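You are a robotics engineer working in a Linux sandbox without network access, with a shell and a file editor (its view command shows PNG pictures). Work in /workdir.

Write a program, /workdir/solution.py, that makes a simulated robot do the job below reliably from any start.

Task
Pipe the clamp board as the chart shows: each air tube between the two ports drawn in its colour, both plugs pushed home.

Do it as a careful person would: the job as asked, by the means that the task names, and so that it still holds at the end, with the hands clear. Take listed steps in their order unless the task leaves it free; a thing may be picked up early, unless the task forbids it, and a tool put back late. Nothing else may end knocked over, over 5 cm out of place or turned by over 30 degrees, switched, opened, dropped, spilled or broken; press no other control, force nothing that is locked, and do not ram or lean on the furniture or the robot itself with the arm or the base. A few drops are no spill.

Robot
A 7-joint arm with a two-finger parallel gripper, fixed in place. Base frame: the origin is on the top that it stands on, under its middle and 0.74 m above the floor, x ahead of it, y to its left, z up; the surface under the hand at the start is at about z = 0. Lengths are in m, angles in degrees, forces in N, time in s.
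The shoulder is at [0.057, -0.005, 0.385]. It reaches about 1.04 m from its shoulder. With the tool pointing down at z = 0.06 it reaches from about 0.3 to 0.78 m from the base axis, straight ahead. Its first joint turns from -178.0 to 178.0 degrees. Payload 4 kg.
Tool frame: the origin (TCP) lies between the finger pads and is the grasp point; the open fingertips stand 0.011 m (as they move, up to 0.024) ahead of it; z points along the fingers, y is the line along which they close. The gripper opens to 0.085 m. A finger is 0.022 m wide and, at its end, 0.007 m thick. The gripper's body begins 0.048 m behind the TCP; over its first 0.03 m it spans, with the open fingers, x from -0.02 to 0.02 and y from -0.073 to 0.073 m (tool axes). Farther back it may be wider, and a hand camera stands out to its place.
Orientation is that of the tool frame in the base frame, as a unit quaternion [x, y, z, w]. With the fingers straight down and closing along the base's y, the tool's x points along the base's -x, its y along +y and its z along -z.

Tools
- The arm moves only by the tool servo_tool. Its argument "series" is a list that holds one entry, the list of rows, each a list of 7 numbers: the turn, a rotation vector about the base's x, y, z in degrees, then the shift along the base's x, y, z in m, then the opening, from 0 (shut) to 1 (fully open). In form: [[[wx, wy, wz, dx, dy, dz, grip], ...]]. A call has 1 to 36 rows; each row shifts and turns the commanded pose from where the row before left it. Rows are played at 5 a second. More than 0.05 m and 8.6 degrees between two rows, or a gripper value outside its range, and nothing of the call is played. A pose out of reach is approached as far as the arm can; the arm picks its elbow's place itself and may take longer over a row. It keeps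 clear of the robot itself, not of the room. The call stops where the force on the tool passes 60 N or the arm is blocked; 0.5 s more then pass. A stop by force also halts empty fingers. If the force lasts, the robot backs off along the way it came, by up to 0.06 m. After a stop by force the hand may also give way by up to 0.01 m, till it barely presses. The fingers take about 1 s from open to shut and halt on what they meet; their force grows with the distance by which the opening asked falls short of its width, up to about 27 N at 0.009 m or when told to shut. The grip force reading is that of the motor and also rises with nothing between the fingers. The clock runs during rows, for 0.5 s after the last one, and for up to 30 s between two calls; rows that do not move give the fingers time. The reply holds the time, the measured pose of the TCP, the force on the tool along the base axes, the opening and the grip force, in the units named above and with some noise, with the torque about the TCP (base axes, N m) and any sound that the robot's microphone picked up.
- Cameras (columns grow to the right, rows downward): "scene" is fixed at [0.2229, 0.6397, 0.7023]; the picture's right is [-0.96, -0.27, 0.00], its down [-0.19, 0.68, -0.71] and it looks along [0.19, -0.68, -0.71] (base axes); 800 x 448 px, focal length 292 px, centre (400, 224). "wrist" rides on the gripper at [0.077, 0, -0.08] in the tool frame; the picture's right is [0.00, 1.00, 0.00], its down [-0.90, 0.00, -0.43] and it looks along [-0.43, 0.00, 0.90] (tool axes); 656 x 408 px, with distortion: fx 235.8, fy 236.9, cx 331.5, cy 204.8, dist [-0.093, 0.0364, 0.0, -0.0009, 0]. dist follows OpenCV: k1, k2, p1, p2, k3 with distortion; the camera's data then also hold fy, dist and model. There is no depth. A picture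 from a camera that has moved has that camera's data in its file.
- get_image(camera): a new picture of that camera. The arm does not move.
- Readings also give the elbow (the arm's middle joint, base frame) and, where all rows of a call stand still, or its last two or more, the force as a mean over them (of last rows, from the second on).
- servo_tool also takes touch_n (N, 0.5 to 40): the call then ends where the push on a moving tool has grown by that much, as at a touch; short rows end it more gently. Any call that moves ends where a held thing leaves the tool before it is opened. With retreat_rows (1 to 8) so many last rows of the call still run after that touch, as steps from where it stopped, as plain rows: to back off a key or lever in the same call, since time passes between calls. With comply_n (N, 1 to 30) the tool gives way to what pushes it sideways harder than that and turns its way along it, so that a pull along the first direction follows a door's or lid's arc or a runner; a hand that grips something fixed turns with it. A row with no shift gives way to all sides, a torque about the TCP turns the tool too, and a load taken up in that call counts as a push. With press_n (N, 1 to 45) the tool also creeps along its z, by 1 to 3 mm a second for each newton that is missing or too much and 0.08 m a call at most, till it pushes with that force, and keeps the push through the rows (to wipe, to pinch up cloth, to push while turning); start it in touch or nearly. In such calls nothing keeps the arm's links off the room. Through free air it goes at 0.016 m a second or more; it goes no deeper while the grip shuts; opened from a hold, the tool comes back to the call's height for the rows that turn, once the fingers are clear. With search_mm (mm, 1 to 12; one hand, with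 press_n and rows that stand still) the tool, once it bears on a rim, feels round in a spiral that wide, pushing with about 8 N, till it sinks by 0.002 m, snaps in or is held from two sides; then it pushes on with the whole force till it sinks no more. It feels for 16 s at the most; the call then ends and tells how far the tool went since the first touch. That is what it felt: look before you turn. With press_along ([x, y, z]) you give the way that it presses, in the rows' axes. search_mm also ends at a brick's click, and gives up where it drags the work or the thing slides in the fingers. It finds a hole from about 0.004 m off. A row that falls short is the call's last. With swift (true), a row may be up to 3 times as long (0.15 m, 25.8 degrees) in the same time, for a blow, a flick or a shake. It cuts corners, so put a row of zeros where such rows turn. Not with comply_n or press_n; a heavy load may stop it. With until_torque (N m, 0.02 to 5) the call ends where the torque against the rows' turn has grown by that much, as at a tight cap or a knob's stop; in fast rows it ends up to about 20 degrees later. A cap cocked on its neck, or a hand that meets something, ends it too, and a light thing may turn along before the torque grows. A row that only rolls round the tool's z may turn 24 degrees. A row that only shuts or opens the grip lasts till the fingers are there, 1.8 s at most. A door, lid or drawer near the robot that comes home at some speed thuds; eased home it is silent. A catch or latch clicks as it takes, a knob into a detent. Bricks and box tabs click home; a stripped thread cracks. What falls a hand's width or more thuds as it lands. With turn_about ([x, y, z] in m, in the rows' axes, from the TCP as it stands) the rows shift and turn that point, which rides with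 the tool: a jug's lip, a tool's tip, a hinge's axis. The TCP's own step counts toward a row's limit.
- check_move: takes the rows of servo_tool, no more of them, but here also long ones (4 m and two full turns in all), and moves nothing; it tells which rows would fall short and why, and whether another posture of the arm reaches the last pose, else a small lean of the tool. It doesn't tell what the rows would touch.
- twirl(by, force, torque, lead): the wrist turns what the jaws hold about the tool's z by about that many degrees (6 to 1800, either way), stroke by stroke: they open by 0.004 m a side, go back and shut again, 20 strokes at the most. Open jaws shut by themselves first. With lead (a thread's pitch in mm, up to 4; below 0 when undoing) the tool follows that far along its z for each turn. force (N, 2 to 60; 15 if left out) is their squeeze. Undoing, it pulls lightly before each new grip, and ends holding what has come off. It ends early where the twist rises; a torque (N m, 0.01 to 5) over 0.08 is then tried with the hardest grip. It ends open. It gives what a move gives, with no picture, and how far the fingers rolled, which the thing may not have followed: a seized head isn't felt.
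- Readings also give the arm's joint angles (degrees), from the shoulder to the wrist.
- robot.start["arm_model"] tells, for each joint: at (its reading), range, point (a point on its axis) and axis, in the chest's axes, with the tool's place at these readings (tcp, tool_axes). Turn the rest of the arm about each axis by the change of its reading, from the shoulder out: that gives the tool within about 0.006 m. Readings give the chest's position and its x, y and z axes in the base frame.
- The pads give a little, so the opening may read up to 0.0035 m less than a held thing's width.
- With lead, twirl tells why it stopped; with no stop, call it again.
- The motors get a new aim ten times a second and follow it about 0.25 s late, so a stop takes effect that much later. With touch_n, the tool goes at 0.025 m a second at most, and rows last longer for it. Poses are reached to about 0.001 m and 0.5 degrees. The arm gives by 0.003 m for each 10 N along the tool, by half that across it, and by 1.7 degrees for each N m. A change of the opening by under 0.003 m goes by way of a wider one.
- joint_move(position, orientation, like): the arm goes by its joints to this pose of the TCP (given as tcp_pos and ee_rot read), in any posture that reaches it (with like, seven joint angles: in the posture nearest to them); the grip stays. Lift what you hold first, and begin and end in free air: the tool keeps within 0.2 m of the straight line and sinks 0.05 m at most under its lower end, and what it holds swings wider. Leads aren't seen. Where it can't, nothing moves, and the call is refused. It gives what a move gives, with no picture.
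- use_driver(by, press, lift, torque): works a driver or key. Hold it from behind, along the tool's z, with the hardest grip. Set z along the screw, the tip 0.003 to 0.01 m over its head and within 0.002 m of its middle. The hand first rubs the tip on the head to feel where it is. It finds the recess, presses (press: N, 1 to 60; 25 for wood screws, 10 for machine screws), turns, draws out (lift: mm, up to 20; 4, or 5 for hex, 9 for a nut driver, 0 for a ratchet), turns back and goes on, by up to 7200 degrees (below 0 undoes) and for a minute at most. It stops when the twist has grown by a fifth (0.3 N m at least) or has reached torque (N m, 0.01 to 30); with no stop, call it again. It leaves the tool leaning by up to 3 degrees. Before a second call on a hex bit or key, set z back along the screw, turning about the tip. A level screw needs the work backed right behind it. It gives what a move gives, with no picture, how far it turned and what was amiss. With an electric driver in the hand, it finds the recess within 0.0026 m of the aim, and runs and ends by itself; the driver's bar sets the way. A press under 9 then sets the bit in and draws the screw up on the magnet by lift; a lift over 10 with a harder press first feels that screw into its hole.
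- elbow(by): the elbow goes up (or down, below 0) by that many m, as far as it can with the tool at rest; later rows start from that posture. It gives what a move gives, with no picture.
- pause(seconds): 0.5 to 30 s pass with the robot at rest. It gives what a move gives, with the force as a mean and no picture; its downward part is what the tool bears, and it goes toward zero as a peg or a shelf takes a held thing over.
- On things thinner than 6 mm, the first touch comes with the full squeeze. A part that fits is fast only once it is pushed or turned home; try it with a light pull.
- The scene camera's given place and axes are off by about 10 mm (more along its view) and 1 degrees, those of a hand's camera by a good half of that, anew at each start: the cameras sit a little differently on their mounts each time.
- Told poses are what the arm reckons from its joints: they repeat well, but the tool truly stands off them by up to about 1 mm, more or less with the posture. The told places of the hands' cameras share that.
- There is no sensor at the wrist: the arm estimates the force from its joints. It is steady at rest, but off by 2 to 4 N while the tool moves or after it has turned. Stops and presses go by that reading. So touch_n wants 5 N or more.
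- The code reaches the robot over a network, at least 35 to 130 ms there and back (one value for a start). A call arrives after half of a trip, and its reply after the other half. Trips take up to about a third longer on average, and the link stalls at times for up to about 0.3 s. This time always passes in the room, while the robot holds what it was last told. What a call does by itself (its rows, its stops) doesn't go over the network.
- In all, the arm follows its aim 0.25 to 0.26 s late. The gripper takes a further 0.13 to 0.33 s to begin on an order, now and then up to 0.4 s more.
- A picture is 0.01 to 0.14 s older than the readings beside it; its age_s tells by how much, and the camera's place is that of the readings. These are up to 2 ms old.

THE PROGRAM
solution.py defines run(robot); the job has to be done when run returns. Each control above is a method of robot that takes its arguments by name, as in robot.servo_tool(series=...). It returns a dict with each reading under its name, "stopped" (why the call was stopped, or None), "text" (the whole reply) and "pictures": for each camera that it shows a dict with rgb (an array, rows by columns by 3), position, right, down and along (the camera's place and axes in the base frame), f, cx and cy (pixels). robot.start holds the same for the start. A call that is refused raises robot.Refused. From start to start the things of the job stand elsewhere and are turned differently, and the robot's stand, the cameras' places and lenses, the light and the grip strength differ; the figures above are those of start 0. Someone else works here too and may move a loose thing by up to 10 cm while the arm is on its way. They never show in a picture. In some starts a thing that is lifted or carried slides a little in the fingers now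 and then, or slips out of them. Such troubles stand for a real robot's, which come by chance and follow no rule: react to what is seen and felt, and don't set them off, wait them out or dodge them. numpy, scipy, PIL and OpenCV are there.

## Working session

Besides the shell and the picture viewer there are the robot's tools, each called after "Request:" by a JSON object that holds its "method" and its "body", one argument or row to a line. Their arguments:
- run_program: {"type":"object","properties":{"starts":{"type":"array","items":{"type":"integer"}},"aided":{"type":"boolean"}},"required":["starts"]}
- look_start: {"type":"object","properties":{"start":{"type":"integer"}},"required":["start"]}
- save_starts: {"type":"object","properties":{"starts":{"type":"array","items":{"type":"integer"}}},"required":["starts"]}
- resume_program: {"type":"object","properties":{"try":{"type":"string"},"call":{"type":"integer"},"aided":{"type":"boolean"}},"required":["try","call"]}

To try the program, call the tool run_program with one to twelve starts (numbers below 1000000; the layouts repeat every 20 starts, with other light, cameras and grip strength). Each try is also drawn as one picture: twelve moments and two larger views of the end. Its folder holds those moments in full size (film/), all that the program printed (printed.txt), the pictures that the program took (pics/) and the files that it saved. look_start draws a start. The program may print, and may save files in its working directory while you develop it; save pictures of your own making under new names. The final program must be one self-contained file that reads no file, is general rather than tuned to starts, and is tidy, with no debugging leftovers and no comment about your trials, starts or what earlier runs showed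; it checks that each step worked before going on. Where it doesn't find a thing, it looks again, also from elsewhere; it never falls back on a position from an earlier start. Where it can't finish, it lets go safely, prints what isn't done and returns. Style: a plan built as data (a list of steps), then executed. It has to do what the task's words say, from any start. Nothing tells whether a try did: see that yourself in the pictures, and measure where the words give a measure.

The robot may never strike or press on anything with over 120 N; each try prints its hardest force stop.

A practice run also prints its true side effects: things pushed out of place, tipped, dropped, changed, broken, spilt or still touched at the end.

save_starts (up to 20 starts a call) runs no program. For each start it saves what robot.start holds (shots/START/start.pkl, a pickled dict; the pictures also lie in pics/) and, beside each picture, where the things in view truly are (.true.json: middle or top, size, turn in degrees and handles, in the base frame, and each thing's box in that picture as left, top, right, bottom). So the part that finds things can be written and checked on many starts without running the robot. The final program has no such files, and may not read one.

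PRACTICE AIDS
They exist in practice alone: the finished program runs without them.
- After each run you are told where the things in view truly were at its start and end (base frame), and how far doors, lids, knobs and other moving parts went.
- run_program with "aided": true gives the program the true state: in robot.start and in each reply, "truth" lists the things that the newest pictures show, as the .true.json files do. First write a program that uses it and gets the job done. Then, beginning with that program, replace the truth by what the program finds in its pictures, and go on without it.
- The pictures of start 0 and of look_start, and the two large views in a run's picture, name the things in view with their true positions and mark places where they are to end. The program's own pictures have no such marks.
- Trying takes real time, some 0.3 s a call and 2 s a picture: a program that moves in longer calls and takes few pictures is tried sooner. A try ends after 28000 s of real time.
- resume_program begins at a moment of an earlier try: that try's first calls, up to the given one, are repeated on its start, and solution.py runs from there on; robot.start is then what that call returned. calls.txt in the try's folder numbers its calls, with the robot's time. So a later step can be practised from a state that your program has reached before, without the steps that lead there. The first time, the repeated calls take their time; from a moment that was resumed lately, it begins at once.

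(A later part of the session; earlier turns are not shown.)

View /workdir/v/z.png

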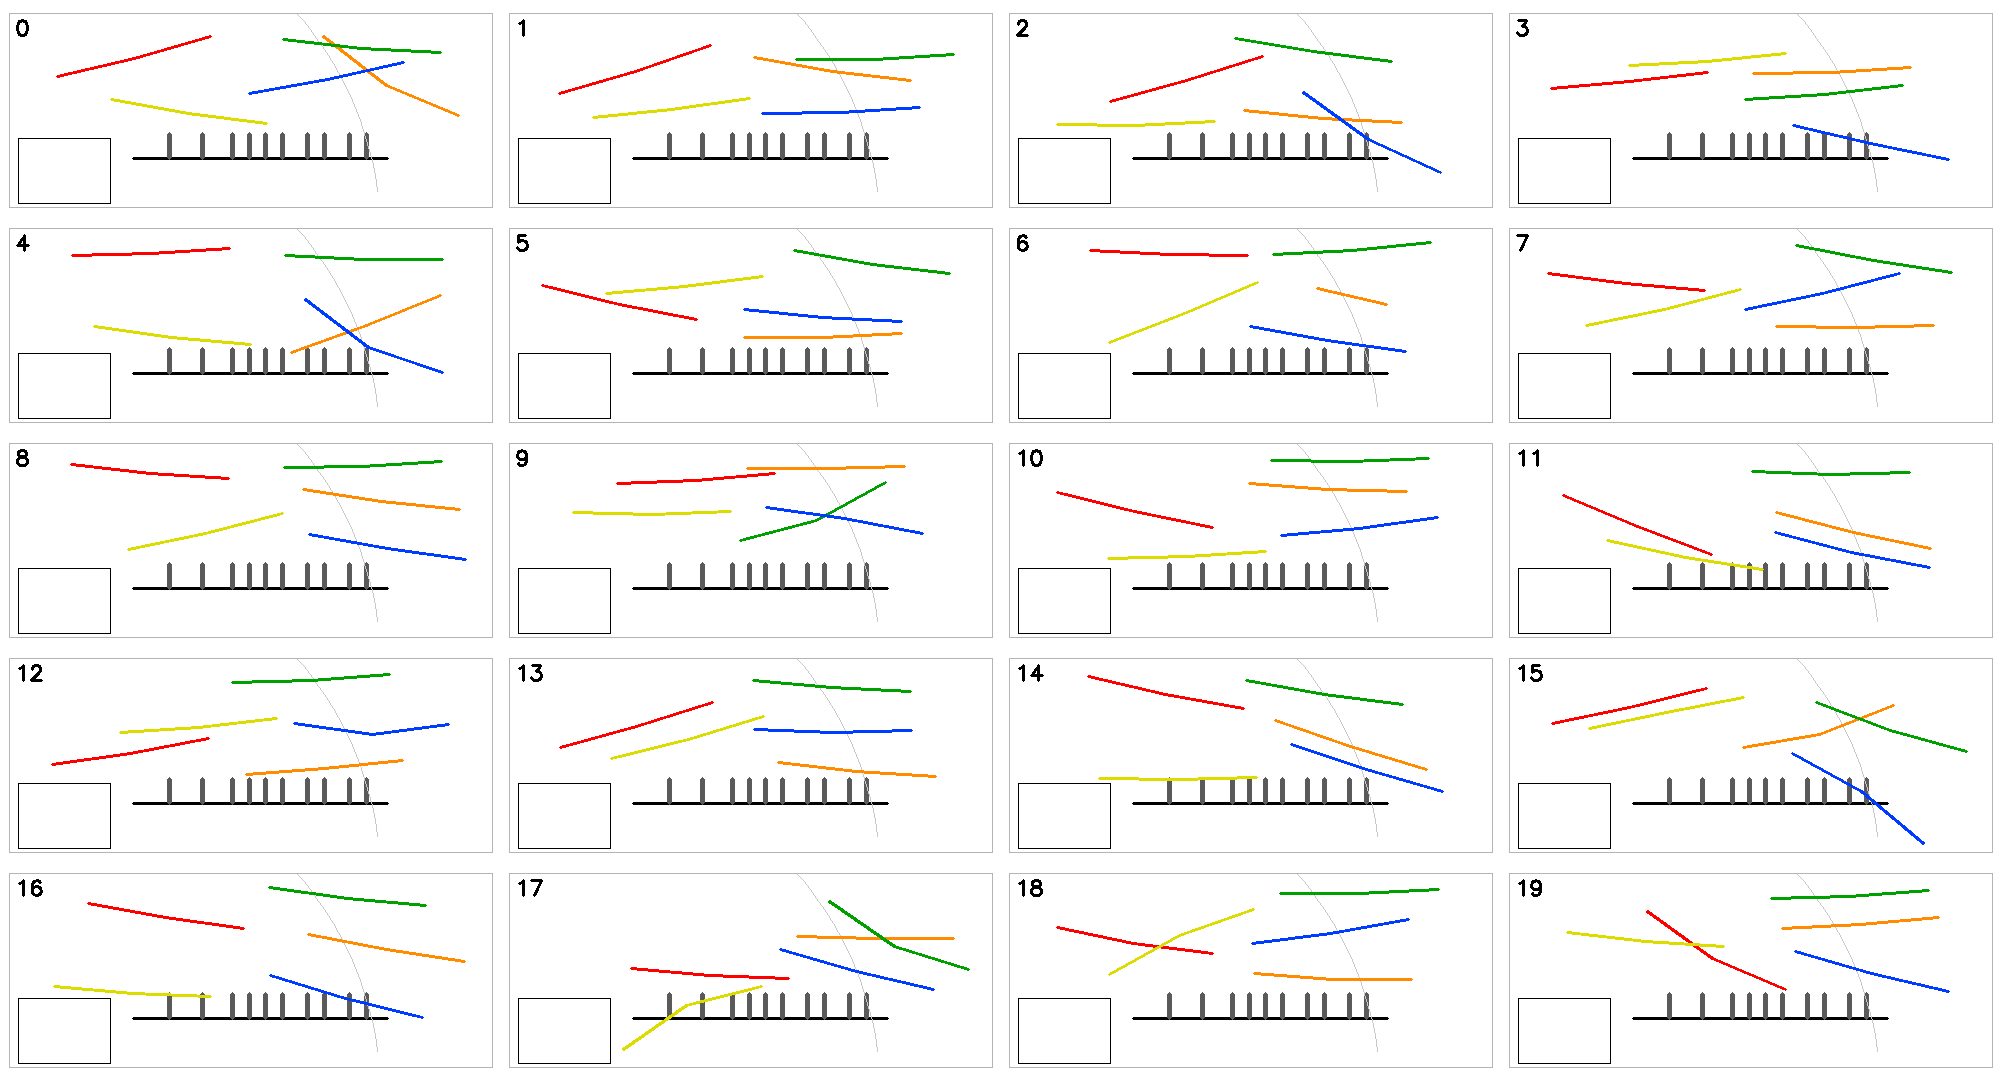

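```bash
cd /workdir && grep "^ 196.3\|^ 193.6" runs/009_start5/log.txt; grep -n "19[0-9]\.[0-9] s" runs/009_start5/calls.txt; grep "move \|TROUBLE" runs/009_start17/log.txt | cut -c1-60 | head -8;  grep "move \|TROUBLE" runs/009_start15/log.txt | cut -c1-60 | head -9; grep -B1 " 173.1 s" runs/009_start17/calls.txt; grep -B1 " 213.9 s" runs/009_start15/calls.txt;  grep "^ 173.1 " runs/009_start17/log.txt | cut -c1-100; grep "^ 213.9 " runs/009_start15/log.txt | cut -c1-100; grep "option yellow" runs/009_start17/log.txt | head -7; grep " rake" runs/009_start17/log.txt | cut -c1-100; sed -n 26,34p runs/009_start17/calls.txt
```

```text
 193.6       at [0.6213 0.2488 0.0273] 90.3 -35.0 F [-2.1, -2.7, 0.0] gap 0.0   12 elbow [0.375, 0.2779, 0.4099] J7 53.0
 196.3       at [0.6199 0.2902 0.0282] 90.2 -34.9 F [1.4, 0.3, 2.2] gap 0.0   20 elbow [0.382, 0.2648, 0.3319] J7 51.9
108:108 190.0 s servo_tool
109:109 192.2 s servo_tool
110:110 193.6 s servo_tool
111:111 196.3 s servo_tool
112:112 197.9 s servo_tool
113:113 199.8 s servo_tool
114:114 199.9 s get_image
  53.2 move blue held 0.096 from 0.3501 0.0745 to -0.18 Lane
  78.6 move red held 0.016 from -0.0837 0.0562 to -0.18 Lane
 102.5 move red held 0.2 from -0.0001 0.1596 to -0.059 Lane(
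 129.2 move blue held 0.2 from -0.0804 0.1139 to -0.129 Lane
 173.1 move yellow held 0.35 from 0.1561 0.0836 to 0.126 Lan
 175.3 TROUBLE a move stopped: stopped in row 8: the arm was
 198.2 move yellow held 0.346 from 0.107 0.1301 to 0.122 Lan
 200.9 TROUBLE a move stopped: stopped in row 11: the arm wa
  41.3 move yellow held 0.232 from 0.025 0.1478 to 0.008 Lan
  65.0 move red held 0.2 from -0.0918 0.1507 to -0.059 Lane(
  89.3 move orange held 0.2 from 0.3629 0.0887 to -0.164 Lan
 116.2 move green held 0.048 from 0.3884 0.1534 to -0.18 Lan
 141.2 move yellow held 0.2 from 0.116 0.222 to -0.024 Lane(
 163.8 move green held 0.2 from -0.0317 0.1476 to -0.094 Lan
 189.9 move orange held 0.2 from -0.3501 0.0866 to -0.164 La
 213.9 move blue held 0.056 from 0.3668 0.0753 to -0.18 Lane
 217.0 TROUBLE a move stopped: stopped in row 13: the arm wa
95 171.4 s servo_tool
96 173.1 s servo_tool
123 211.7 s servo_tool
124 213.9 s servo_tool
 173.1       at [0.4153 0.3135 0.0242] 26.6 -0.1 F [-1.9, -2.1, 0.3] gap 0.0051    elbow [0.289, 0.2
 173.1 move yellow held 0.35 from 0.1561 0.0836 to 0.126 Lane(end=np.float64(0.17), out=np.float64(0
 213.9       at [0.6265 0.3049 0.0243] -32.6 0.0 F [2.1, 1.3, 3.7] gap 0.0048    elbow [0.4551, 0.09
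 213.9 move blue held 0.056 from 0.3668 0.0753 to -0.18 Lane(end=np.float64(0.065), out=np.float64(0
  42.5    option yellow len 0.232 [ 0.0015 -0.0187  0.1152  0.0067  0.2311  0.0174] cost -0.4472 None []
  69.5    option yellow len 0.232 [ 0.0015 -0.0186  0.1152  0.0065  0.2311  0.0173] cost -0.4472 None []
  93.0    option yellow len 0.236 [ 0.0015 -0.0187  0.1179  0.0067  0.2325  0.0171] cost -0.4472 None []
 116.8    option yellow len 0.236 [ 0.0016 -0.0188  0.1179  0.0067  0.2325  0.0172] cost -0.4472 None []
 143.4    option yellow len 0.232 [ 0.0015 -0.0186  0.1152  0.0066  0.2311  0.0173] cost -0.4472 None []
 161.7    option yellow len 0.244 [-0.014  -0.0201  0.0904  0.0456  0.1951  0.1028] cost 0.5528 50 []
 187.6    option yellow len 0.248 [-0.0231 -0.0203  0.0544  0.0758  0.1484  0.1547] cost 1.5528 50 []
 143.4 rake yellow Pose(place=array([0.4583, 0.2406, 0.027 ]), turn=np.float64(90.05826254219473), p
26 42.6 s get_image
27 47.0 s servo_tool
28 47.2 s get_image
29 49.1 s servo_tool
30 50.1 s servo_tool
31 51.4 s servo_tool
32 53.2 s servo_tool
33 59.6 s servo_tool
34 61.3 s servo_tool
```

```bash
cd /workdir && ls src dev runs | head -100 && wc -l src/*.py && cat src/a_head.py src/b_camera.py
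```

```text
dev:
base0.py
base1.py
build.py
cal0.pkl
cal7.pkl
e1.py
e2.py
e3.py
e4.py
e5.py
mont.py
p1.py
p2.py
p3.py
p4.py
restore.py
soldev.py
t1.py
t2.py
t3.py
t4.py
t5.py
util.py
x1.py
x2.py

runs:
002_start17
003_start0
004_start0
005_start0
006_start8
007_start1
007_start11
007_start12
007_start14
007_start15
007_start17
007_start2
007_start4
007_start5
007_start9
008_start1
008_start5
008_start9
009_start1
009_start14
009_start15
009_start17
009_start5
009_start9
010_start5

src:
a_head.py
b_camera.py
c_board.py
d_tubes.py
e_plug.py
f_arm.py
g_job.py
   70 src/a_head.py
   81 src/b_camera.py
  130 src/c_board.py
   89 src/d_tubes.py
   81 src/e_plug.py
   95 src/f_arm.py
  351 src/g_job.py
  897 total
"""Pipes the clamp board as its chart shows.

The hand camera finds the board, reads the chart and is calibrated on the
ports' bores.  The loose tubes are laid side by side, clear of each other, and
then plugged in one by one, from the far end of the board to the near one.
Lengths are in m, angles in degrees, forces in N.
"""
import itertools
from collections import namedtuple

import cv2
import numpy as np
from scipy import ndimage
from scipy.optimize import least_squares
from scipy.sparse import csgraph
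from scipy.spatial import cKDTree
from scipy.spatial.transform import Rotation

UP = np.array([0.0, 0.0, 1.0])
HUES = {"red": 0.5, "orange": 21.0, "yellow": 47.0, "green": 139.0, "blue": 222.0}

# The board's build, in its own axes: u runs along the ports from the first
# one, v points out of their faces, z is the height over the table.
PORT_SPACING = np.array([0.0, 0.08, 0.15, 0.19, 0.23, 0.27, 0.33, 0.37, 0.43, 0.47])
PORT_HEIGHT = 0.05
BOARD_BOXES = [((-0.010, -0.020, 0.040), (0.480, 0.000, 0.060)),
               ((-0.075, -0.055, 0.030), (0.515, -0.015, 0.075)),
               ((-0.090, -0.080, 0.000), (0.505, -0.050, 0.120))]

# A tube's build: a coloured sleeve and a bare stem at each end.
TUBE_LENGTH, TUBE_RADIUS = 0.394, 0.00325
SLEEVE_LENGTH, SLEEVE_RADIUS = 0.028, 0.005
STEM_LENGTH = 0.0125

# The robot's build.  The hand's boxes are in tool axes, with the fingers ajar.
STAND_BOXES = [((-0.20, -0.10, 0.0), (0.125, 0.225, 0.11)), ((-0.09, 0.15, 0.0), (-0.025, 0.215, 1.0))]
HAND_BOXES = [((-0.011, -0.019, 0.015), (0.011, 0.019, 0.022)),
              ((-0.012, -0.026, -0.018), (0.012, 0.026, 0.015)),
              ((-0.020, -0.044, -0.036), (0.020, 0.044, -0.018)),
              ((-0.020, -0.067, -0.090), (0.020, 0.067, -0.036)),
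              ((-0.060, -0.047, -0.200), (0.115, 0.047, -0.078))]
FIRST_AXIS, REACH = np.array([0.06, 0.0]), (0.25, 0.705)
FINGER_LENGTH = 0.0238
AJAR = 0.26


class Trouble(Exception):
    """A step did not work out."""


def unit(vector):
    return vector / np.linalg.norm(vector, axis=-1, keepdims=True)


def heading(vector):
    return float(np.degrees(np.arctan2(vector[1], vector[0])))


def level(angle):
    """The level unit vector with that heading."""
    return np.array([np.cos(np.radians(angle)), np.sin(np.radians(angle)), 0.0])


def wrap(angle, centre=0.0):
    return (angle - centre + 180.0) % 360.0 - 180.0 + centre


def grid(origin, first_axis, firsts, second_axis, seconds):
    """Points on a plane: columns go along the first axis, rows along the second."""
    return origin + firsts[None, :, None] * first_axis + seconds[:, None, None] * second_axis


# ---------------------------------------------------------------- pictures

class Camera:
    """The hand camera, with its colour cast and the error of its mount."""

    def __init__(self, robot):
        self.robot = robot
        self.mount = np.zeros(6)
        self.gains = np.ones(3, np.float32)

    def look(self):
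        return View(self.robot.get_image(camera="wrist")["pictures"]["wrist"], self)

    def balance(self, view, table_points):
        """Takes the colour of the bare table for grey."""
        colours = view.sample(view.raw, table_points).reshape(-1, 3)
        grey = np.median(colours[colours.min(axis=1) > 50], axis=0)
        self.gains = (grey.mean() / grey).astype(np.float32)
        view.develop()


class View:
    """One picture of the hand camera and where it was taken from."""

    def __init__(self, picture, camera):
        self.camera = camera
        self.raw = np.asarray(picture["rgb"], np.float32)
        self.told_place = np.array(picture["position"], float)
        self.told_axes = np.array([picture["right"], picture["down"], picture["along"]], float).T
        self.focal = np.array([picture["f"], picture.get("fy", picture["f"])], float)
        self.centre = np.array([picture["cx"], picture["cy"]], float)
        self.dist = np.array(picture.get("dist", np.zeros(5)), float)
        self.develop()

    def develop(self):
        """Works out how strongly each pixel shows each tube's colour, from 0 to about 0.6."""
        self.rgb = self.raw * self.camera.gains
        r, g, b = cv2.split(cv2.GaussianBlur(self.rgb, (0, 0), 0.6))
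        warm, cool = r - (g + b) / 2, 0.866 * (g - b)
        self.saturation = np.hypot(warm, cool) / np.maximum(np.maximum(r, g), np.maximum(b, 60))
        hue = np.degrees(np.arctan2(cool, warm))
        offs = [np.abs(wrap(hue - own)) for own in HUES.values()]
        least = np.minimum(np.minimum.reduce(offs), 20)
        self.tints = {colour: self.saturation * (off <= least) for colour, off in zip(HUES, offs)}

    def pose(self):
        mount = self.camera.mount
        return (self.told_place + self.told_axes @ mount[:3],
                self.told_axes @ Rotation.from_rotvec(mount[3:]).as_matrix())

    def project(self, points):
        place, axes = self.pose()
        seen = (points - place) @ axes
        depth = np.maximum(seen[..., 2], 1e-3)
        x, y = np.clip(seen[..., 0] / depth, -3, 3), np.clip(seen[..., 1] / depth, -3, 3)
        k1, k2, p1, p2, k3 = self.dist
        rr = x * x + y * y
        gain = 1 + rr * (k1 + rr * (k2 + rr * k3))
        bent = np.stack([x * gain + 2 * p1 * x * y + p2 * (rr + 2 * x * x),
                         y * gain + p1 * (rr + 2 * y * y) + 2 * p2 * x * y], axis=-1)
        return self.centre + self.focal * bent

    def rays(self, pixels):
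        bent = (np.asarray(pixels, float).reshape(-1, 1, 2) - self.centre) / self.focal
        flat = cv2.undistortPointsIter(bent, np.eye(3), self.dist, None, None,
                                       (cv2.TERM_CRITERIA_COUNT, 20, 0))[:, 0]
        return unit(np.c_[flat, np.ones(len(flat))]) @ self.pose()[1].T

    def shows(self, points, margin=0):
        pixels = self.project(points)
        size = np.array(self.saturation.shape[::-1])
        return np.all((pixels > margin) & (pixels < size - 1 - margin), axis=-1)

    def sample(self, image, points):
        """The image's values where the points fall; zero outside it."""
        pixels = self.project(points).astype(np.float32)
        if pixels.ndim == 2:
            return cv2.remap(image, pixels[None], None, cv2.INTER_LINEAR)[0]
        return cv2.remap(image, pixels, None, cv2.INTER_LINEAR)
```

```bash
cd /workdir && cat src/c_board.py src/d_tubes.py
```

```text
# ---------------------------------------------------------------- the board

class Board:
    """Where the row of ports stands."""

    def __init__(self, origin, angle):
        self.origin, self.angle = np.array(origin, float), angle
        self.depth = 0.3
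        self.along, self.out = level(angle), level(angle + 90)
        self.axes = np.array([self.along, self.out, UP]).T
        self.ports = np.array([self.at(u, 0, PORT_HEIGHT) for u in PORT_SPACING])

    def at(self, u, v, z):
        return self.origin + self.axes @ [u, v, z]

    def local(self, points):
        return (points - self.origin) @ self.axes


def find_board(view):
    """Looks for ten blue collars in a row that are spaced as the ports are."""
    cell = 0.002
    steps = np.arange(-0.7, 0.7, cell)
    corner = np.array([*view.told_place[:2], PORT_HEIGHT])
    plane = grid(corner, level(0), steps, level(90), steps)
    blue = view.sample(view.tints["blue"], plane)
    spots = cv2.GaussianBlur(blue, (0, 0), 1.5) - cv2.GaussianBlur(blue, (0, 0), 5)
    near = ndimage.maximum_filter(spots, 3)
    peaks = np.argwhere((spots == ndimage.maximum_filter(spots, 7)) & (spots > 0.03))
    shares = PORT_SPACING / PORT_SPACING[-1]
    between = (shares[1:] + shares[:-1]) / 2
    best, best_score = None, 0.03
    for first, last in itertools.permutations(peaks, 2):
        if abs(np.hypot(*(last - first)) * cell / PORT_SPACING[-1] - 1) > 0.07:
            continue
        on = near[tuple(np.rint(first + shares[:, None] * (last - first)).astype(int).T)]
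        off = spots[tuple(np.rint(first + between[:, None] * (last - first)).astype(int).T)]
        score = np.sort(on)[:4].mean() - max(off.mean(), 0)
        if score > best_score:
            best, best_score = (plane[tuple(first)], plane[tuple(last)]), score
    if best is None:
        return None
    along = unit(best[1] - best[0])
    return Board((best[0] + best[1] - PORT_SPACING[-1] * along) / 2 - PORT_HEIGHT * UP, heading(along))


def find_bores(view, board, reach):
    """Finds the dark bores in their blue collars, as (port number, pixel)."""
    cell = 0.0003
    ring = np.hypot(*np.mgrid[-20:21, -20:21]) * cell
    collar, bore = (ring > 0.0042) & (ring < 0.0055), (ring > 0.002) & (ring < 0.0038)
    kernel = collar / collar.sum() - bore / bore.sum()
    steps = np.arange(-reach - 0.006, reach + 0.006, cell)
    offsets = grid(np.zeros(3), board.along, steps, UP, steps)
    blue = view.rgb[..., 2] - 0.5 * view.rgb[..., 0]
    scores = {}
    for number, port in enumerate(board.ports):
        sight = view.pose()[0] - port
        if np.linalg.norm(sight) < 0.26 and unit(sight) @ board.out > 0.45 and view.shows(port, 15):
            score = cv2.filter2D(view.sample(blue, port + offsets), -1, kernel)
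            scores[number] = score * (np.linalg.norm(offsets, axis=-1) < reach)
    if not scores:
        return []
    total = sum(ndimage.maximum_filter(np.maximum(score, 0) ** 2, 7) for score in scores.values())
    total = cv2.GaussianBlur(total, (0, 0), 3)
    common = offsets[np.unravel_index(total.argmax(), total.shape)]
    found = []
    for number, score in scores.items():
        score = score * (np.linalg.norm(offsets - common, axis=-1) < 0.004)
        if score.max() > 15:
            offset = offsets[np.unravel_index(score.argmax(), score.shape)]
            found.append((number, view.project(board.ports[number] + offset)))
    return found


def calibrate(camera, views, board):
    """Fits the camera's mount and the board's pose to the bores in the views."""
    def errors(guess):
        camera.mount = guess[:6]
        ports = Board(guess[6:9], np.degrees(guess[9])).ports
        misses = [view.project(ports[number]) - pixel for view, number, pixel in sightings]
        return np.concatenate(misses + [guess[:3] * 40, guess[3:6] * 20])

    guess = np.r_[camera.mount, board.origin, np.radians(board.angle)]
    for reach in (0.022, 0.008, 0.003):
        sightings = [(view, *bore) for view in views for bore in find_bores(view, board, reach)]
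        fit = least_squares(errors, guess, loss="soft_l1", f_scale=0.3, x_scale=0.005)
        guess = fit.x
        camera.mount = guess[:6]
        board = Board(guess[6:9], np.degrees(guess[9]))
    good = np.sum(np.linalg.norm(fit.fun[:-6].reshape(-1, 2), axis=1) < 0.8)
    LOG("calibrate", len(sightings), good, np.median(abs(fit.fun[:-6])), guess)
    if good < 16:
        camera.mount = np.zeros(6)
        raise Trouble("the ports' bores were not seen clearly")
    return board


def read_chart(view, board):
    """Reads the row of coloured dots on the chart, as {colour: its two port numbers}."""
    cell = 0.001
    slope = unit(0.2 * UP - 0.13 * board.out)
    sheet = grid(board.at(0, -0.08, 0.116), board.along, np.arange(0.015, 0.425, cell),
                 slope, np.arange(0, 0.25, cell))
    dots = []
    for colour in HUES:
        tint = cv2.GaussianBlur(view.sample(view.tints[colour], sheet), (0, 0), 3.5)
        for _ in range(2):
            row, column = np.unravel_index(tint.argmax(), tint.shape)
            dots.append((column * cell, row * cell, colour))
            cv2.circle(tint, (int(column), int(row)), 18, 0, -1)
    dots.sort()
    places = np.array([dot[:2] for dot in dots])
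    line = np.polyfit(PORT_SPACING, places, 1)
    if np.abs(np.outer(PORT_SPACING, line[0]) + line[1] - places).max() > 0.008:
        return None
    return {colour: [n for n, dot in enumerate(dots) if dot[2] == colour] for colour in HUES}


def table_depth(view, board):
    """How far the table reaches out in front of the ports."""
    outs = np.arange(0.1, 0.4, 0.002)
    strip = grid(board.origin, board.along, np.arange(-0.2, 0.6, 0.005), board.out, outs)
    bare = ndimage.median_filter(view.sample(view.rgb, strip), (21, 1, 1))
    shade = np.log(np.median(bare, axis=1) + 5)
    change = np.linalg.norm(shade[4:] - shade[:-4], axis=1)
    edges = np.flatnonzero((change > 0.15) & (change == ndimage.maximum_filter(change, 7)))
    return outs[edges[0] + 2] if len(edges) else outs[-1]


# ---------------------------------------------------------------- tubes

class Tube:
    """A tube's middle line, as if it lay on the table, from its near end to its far end."""

    STEP = 0.004

    def __init__(self, colour, points, view):
        self.colour, self.points, self.view = colour, points, view
        self.length = self.STEP * (len(points) - 1)
        self.tangents = unit(ndimage.gaussian_filter1d(np.gradient(points, axis=0), 2.5, axis=0))
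        stem = np.arange(1, 4)[:, None] * self.STEP
        self.outline = np.vstack([points[0] - stem * self.tangents[2], points,
                                  points[-1] + stem * self.tangents[-3]])

    def plugs(self):
        return [Plug(self.points[end], unit(self.points[end] - self.points[inner])) for end, inner in ((0, 7), (-1, -8))]

    def distance(self, points):
        return cKDTree(self.outline[:, :2]).query(points[..., :2])[0]

    def hidden_by(self, other):
        """The length over which the other tube's colour shows on this one's line."""
        line = respace(self.outline, 0.001)
        shown = self.view.sample(self.view.tints[other.colour], line) > 0.2
        return 0.001 * np.sum(shown & (other.distance(line) < 0.008))

    def lies_under(self, other):
        return self.hidden_by(other) > other.hidden_by(self) + 0.0015


def respace(points, step):
    run = np.r_[0, np.cumsum(np.linalg.norm(np.diff(points, axis=0), axis=1))]
    marks = np.linspace(0, run[-1], max(2, round(run[-1] / step) + 1))
    return np.array([np.interp(marks, run, column) for column in points.T]).T


def trace(points):
    """The longest smooth line through a cloud of points, bridging short gaps."""
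    cells, member = np.unique(np.rint(points / 0.004), axis=0, return_inverse=True)
    weight = np.bincount(member.ravel())
    nodes = np.array([np.bincount(member.ravel(), column) for column in points.T]).T / weight[:, None]
    tree = cKDTree(nodes)
    links = tree.sparse_distance_matrix(tree, 0.07).tocsr()
    links.data *= 1 + links.data / 0.03
    group = csgraph.connected_components(links)[1]
    start = np.flatnonzero(group == np.bincount(group, weight).argmax())[0]
    for _ in range(2):
        way, before = csgraph.dijkstra(links, indices=start, return_predecessors=True)
        start = np.where(np.isfinite(way), way, -1).argmax()
    chain = [start]
    while before[chain[-1]] >= 0:
        chain.append(before[chain[-1]])
    line = respace(nodes[chain], Tube.STEP)
    if len(line) < 15:
        return None
    around = cKDTree(points).query_ball_point(line, 0.009)
    middle = np.array([points[near].mean(axis=0) for near in around if len(near) > 8])
    if len(middle) < 12:
        return None
    middle = ndimage.gaussian_filter1d(respace(middle[1:-1], Tube.STEP), 1.2, axis=0, mode="nearest")
    ends = []
    for last, inner in ((middle[0], middle[min(5, len(middle) - 1)]), (middle[-1], middle[-6:][0])):
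        way = unit(last - inner)
        near = points[np.linalg.norm(points - last, axis=1) < 0.02]
        ends.append(last + way * np.max((near - last) @ way, initial=1e-4))
    return respace(np.vstack([ends[0], middle, ends[1]]), Tube.STEP)


def find_tubes(view, board, colours=HUES):
    """Traces the tubes that the view shows in front of the board."""
    cell = 0.0015
    table = grid(board.at(0, 0, 0.004), board.along, np.arange(-0.45, 0.85, cell),
                 board.out, np.arange(-0.05, board.depth - 0.002, cell))
    eye = view.pose()[0]
    sight = board.local(table + (eye - table) * 0.038 / eye[2])
    behind_ports = (sight[..., 1] < 0.004) & (sight[..., 0] > -0.04) & (sight[..., 0] < 0.56)
    plain = ndimage.grey_opening(view.sample(view.saturation, table), 21) < 0.15
    tubes = {}
    for colour in colours:
        mask = (view.sample(view.tints[colour], table) > 0.24) & plain & ~behind_ports
        patches = ndimage.label(mask)[0]
        mask &= np.bincount(patches.ravel())[patches] > 30
        line = trace(table[mask]) if mask.any() else None
        if line is not None and len(line) > 12:
            tubes[colour] = Tube(colour, line[::1 if (line[-1] - line[0]) @ board.along > 0 else -1], view)
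    return tubes
```

```bash
cd /workdir && cat src/e_plug.py src/f_arm.py
```

```text
# ---------------------------------------------------------------- plugs

class Plug(namedtuple("Plug", "front way")):
    """The middle of a sleeve's front face and the way that its stem points."""

    def behind(self, length):
        return self.front - np.multiply.outer(length, self.way)

    def changed(self, change):
        """Shifted along itself, sideways and upward, then swung sideways and upward."""
        side = unit(np.cross(UP, self.way))
        axes = np.array([self.way, side, np.cross(self.way, side)])
        return Plug(self.front + change[:3] @ axes, unit(self.way + change[3:5] @ axes[1:]))

    def pass_by(self, eye, rays):
        """For each sight line: by how much it misses the plug, and how far behind its front."""
        start = eye - self.front
        back, slope = -start @ self.way, -rays @ self.way
        across, drift = start + back * self.way, rays + slope[:, None] * self.way
        nearest = -drift @ across / np.maximum(np.sum(drift ** 2, axis=1), 1e-6)
        depth = nearest[:, None] + np.linspace(-0.006, 0.006, 13)
        behind = back + depth * slope[:, None]
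        radius = np.interp(behind, [SLEEVE_LENGTH, SLEEVE_LENGTH + 0.004], [SLEEVE_RADIUS, TUBE_RADIUS])
        aside = np.linalg.norm(across + depth[..., None] * drift[:, None], axis=-1)
        return np.maximum(aside - radius, -behind).min(axis=1), behind[:, 6]


class Silhouette:
    """The pixels of one view round a plug, and which of them have its colour."""

    def __init__(self, view, colour, plug, ahead=0.007):
        ends = view.project(plug.behind(np.array([-0.01, 0.05])))
        height, width = view.saturation.shape
        low = np.clip(ends.min(axis=0) - 22, 0, [width - 2, height - 2]).astype(int)
        high = np.clip(ends.max(axis=0) + 22, low + 1, [width, height]).astype(int)
        pixels = np.mgrid[low[0]:high[0], low[1]:high[1]].reshape(2, -1).T
        self.eye, rays = view.pose()[0], view.rays(pixels)
        miss, behind = plug.pass_by(self.eye, rays)
        own = ndimage.grey_closing(view.tints[colour], 4)[pixels[:, 1], pixels[:, 0]]
        foreign = ndimage.grey_opening(view.saturation - view.tints[colour], 3) > 0.25
        foreign = ndimage.binary_dilation(foreign)[pixels[:, 1], pixels[:, 0]]
        keep = (miss < 0.005) & (behind > -ahead) & (behind < 0.043) & ~foreign
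        full = max(np.percentile(own[keep], 80), 0.35) if keep.any() else 1.0
        self.rays, self.filled = rays[keep], np.clip((own[keep] / full - 0.25) / 0.5, 0, 1)

    def errors(self, plug, blur, swell=0.0):
        miss = plug.pass_by(self.eye, self.rays)[0]
        return 0.5 - 0.5 * np.tanh((miss - swell) / blur) - self.filled


def fit_plug(views, colour, plug, stiffness=(100, 100, 300, 2, 10), ahead=0.007):
    """Fits a plug to its outlines in the views; also gives the worst view's share of wrong pixels."""
    for blur in (0.0012, 0.0005):
        outlines = [Silhouette(view, colour, plug, ahead) for view in views]

        def errors(change):
            return np.concatenate([outline.errors(plug.changed(change), blur, change[5]) for outline in outlines]
                                  + [change * [*stiffness, 3000]])

        change = least_squares(errors, np.zeros(6), x_scale=[1e-3, 1e-3, 1e-3, 0.05, 0.05, 1e-3],
                               ftol=1e-3, max_nfev=15).x
        plug = plug.changed(change)
    return plug, max(np.mean(np.abs(outline.errors(plug, blur, change[5])) > 0.6) if len(outline.rays) > 100 else 1.0
                     for outline in outlines)


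def raise_plug(views, colour, plug):
    """Slides a plug along the first view's sight lines to where the other views see it too."""
    eye = views[0].pose()[0]
    front, rear = plug.behind(np.array([0.0, 0.03]))
    spots = np.r_[np.arange(0.002, 0.04, 0.004), -0.006, -0.01]
    weights = np.where(spots > 0, 1.0, -1.0)
    tints = [cv2.GaussianBlur(view.tints[colour], (0, 0), 2) for view in views]
    options = []
    for rise, tilt in itertools.product(np.arange(0, 0.06, 0.002), np.arange(-0.009, 0.016, 0.003)):
        ends = [end + (eye - end) * lift / (eye - end)[2] for end, lift in ((front, rise), (rear, rise + tilt))]
        options.append(Plug(ends[0], unit(ends[0] - ends[1])))
    lines = np.array([option.behind(spots) for option in options])
    return options[np.argmax(sum(view.sample(tint, lines) @ weights for view, tint in zip(views, tints)))]


# ---------------------------------------------------------------- the arm

class Pose(namedtuple("Pose", "place turn pitch", defaults=[0.0])):
    """The hand, fingers down.  turn is the heading of its camera side; pitch raises that side."""

    @property
    def axes(self):
        upright = np.array([level(self.turn), level(self.turn - 90), -UP]).T
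        return upright @ Rotation.from_euler("y", self.pitch, degrees=True).as_matrix()

    def shifted(self, shift):
        return self._replace(place=self.place + shift)

    def at_height(self, height):
        return self._replace(place=np.array([*self.place[:2], height]))


class Arm:
    """Moves the hand through poses and keeps the newest readings."""

    def __init__(self, robot):
        self.robot = robot
        self.grip = 1.0
        self.note(robot.start)

    def note(self, reply):
        place = np.array(reply["tcp_pos"], float)
        self.axes = Rotation.from_quat(reply["ee_rot"]).as_matrix()
        wound = heading(place[:2] - FIRST_AXIS) + reply["joint angles"][6]
        self.pose = Pose(place, wrap(heading(self.axes[:, 1]) + 90, wound), np.degrees(np.arcsin(self.axes[2, 0])))
        self.gap = reply["finger_gap"]
        _LOG["t"] = reply["time"]  #DEV

    def play(self, rows, touch=None):
        """Plays rows.  A stop is trouble, unless a touch was looked for."""
        guard = {"touch_n": touch} if touch else {}
        for first in range(0, len(rows), 36):
            series = [[[float(x) for x in (*row, self.grip)] for row in rows[first:first + 36]]]
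            try:
                reply = self.robot.servo_tool(series=series, **guard)
            except self.robot.Refused as refusal:
                raise Trouble(f"a move was refused: {refusal}")
            self.note(reply)
            LOG("      at", self.pose.place, round(self.pose.turn, 1), round(self.pose.pitch, 1), "F", reply["wrist_force"], "gap", self.gap, reply["stopped"] or "", reply.get("heard") or "", touch or "", "elbow", reply["elbow"], "J7", reply["joint angles"][6])
            if reply["stopped"] and not touch:
                raise Trouble(f"a move stopped: {reply['stopped']}")
            if reply["stopped"]:
                break
        return reply

    def move(self, *poses, step=0.04, wait=0, touch=None):
        rows, last, axes = [], self.pose, self.axes
        for goal in poses:
            shift, turn, pitch = (new - old for new, old in zip(goal, last))
            count = int(max(1, np.ceil(np.linalg.norm(shift) / step), np.ceil(np.hypot(turn, pitch) / 7)))
            for share in np.arange(1, count + 1) / count:
                new = Pose(None, last.turn + share * turn, last.pitch + share * pitch).axes
                swing = Rotation.from_matrix(new @ axes.T).as_rotvec(degrees=True)
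                rows.append([*swing * 8.5 / max(np.linalg.norm(swing), 8.5), *shift / count])
                axes = new
            last = goal
        return self.play(rows + [[0] * 6] * wait, touch)

    def settle(self, pose):
        """Takes out what is left of the way to a pose."""
        for _ in range(3):
            if np.linalg.norm(self.pose.place - pose.place) > 0.0006:
                self.move(pose, wait=1)
        if np.linalg.norm(self.pose.place - pose.place) > 0.003:
            raise Trouble("the hand does not get to its place")

    def set_grip(self, grip):
        self.grip = grip
        return self.play([[0] * 6] * 3)


def room_for(pose, board):
    """How far the hand stays from the board and the robot's stand; below zero where it is out of reach."""
    hand = pose.place + HAND_POINTS @ pose.axes.T
    wrist = pose.place - 0.3 * pose.axes[:, 2]
    if not REACH[0] < np.linalg.norm(wrist[:2] - FIRST_AXIS) < REACH[1]:
        return -1.0
    return min(np.linalg.norm(points - np.clip(points, low, high), axis=1).min()
               for points, boxes in ((board.local(hand), BOARD_BOXES), (hand, STAND_BOXES)) for low, high in boxes)


def finger_room(pose, tubes):
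    """How far the fingertips stay from the middle lines of these tubes."""
    tips = pose.place + HAND_POINTS[HAND_POINTS[:, 2] > 0.02] @ pose.axes.T
    return min([tube.distance(tips).min() for tube in tubes], default=1.0)


HAND_POINTS = np.array([point for box in HAND_BOXES for point in itertools.product(*np.linspace(*box, 5).T)])
```

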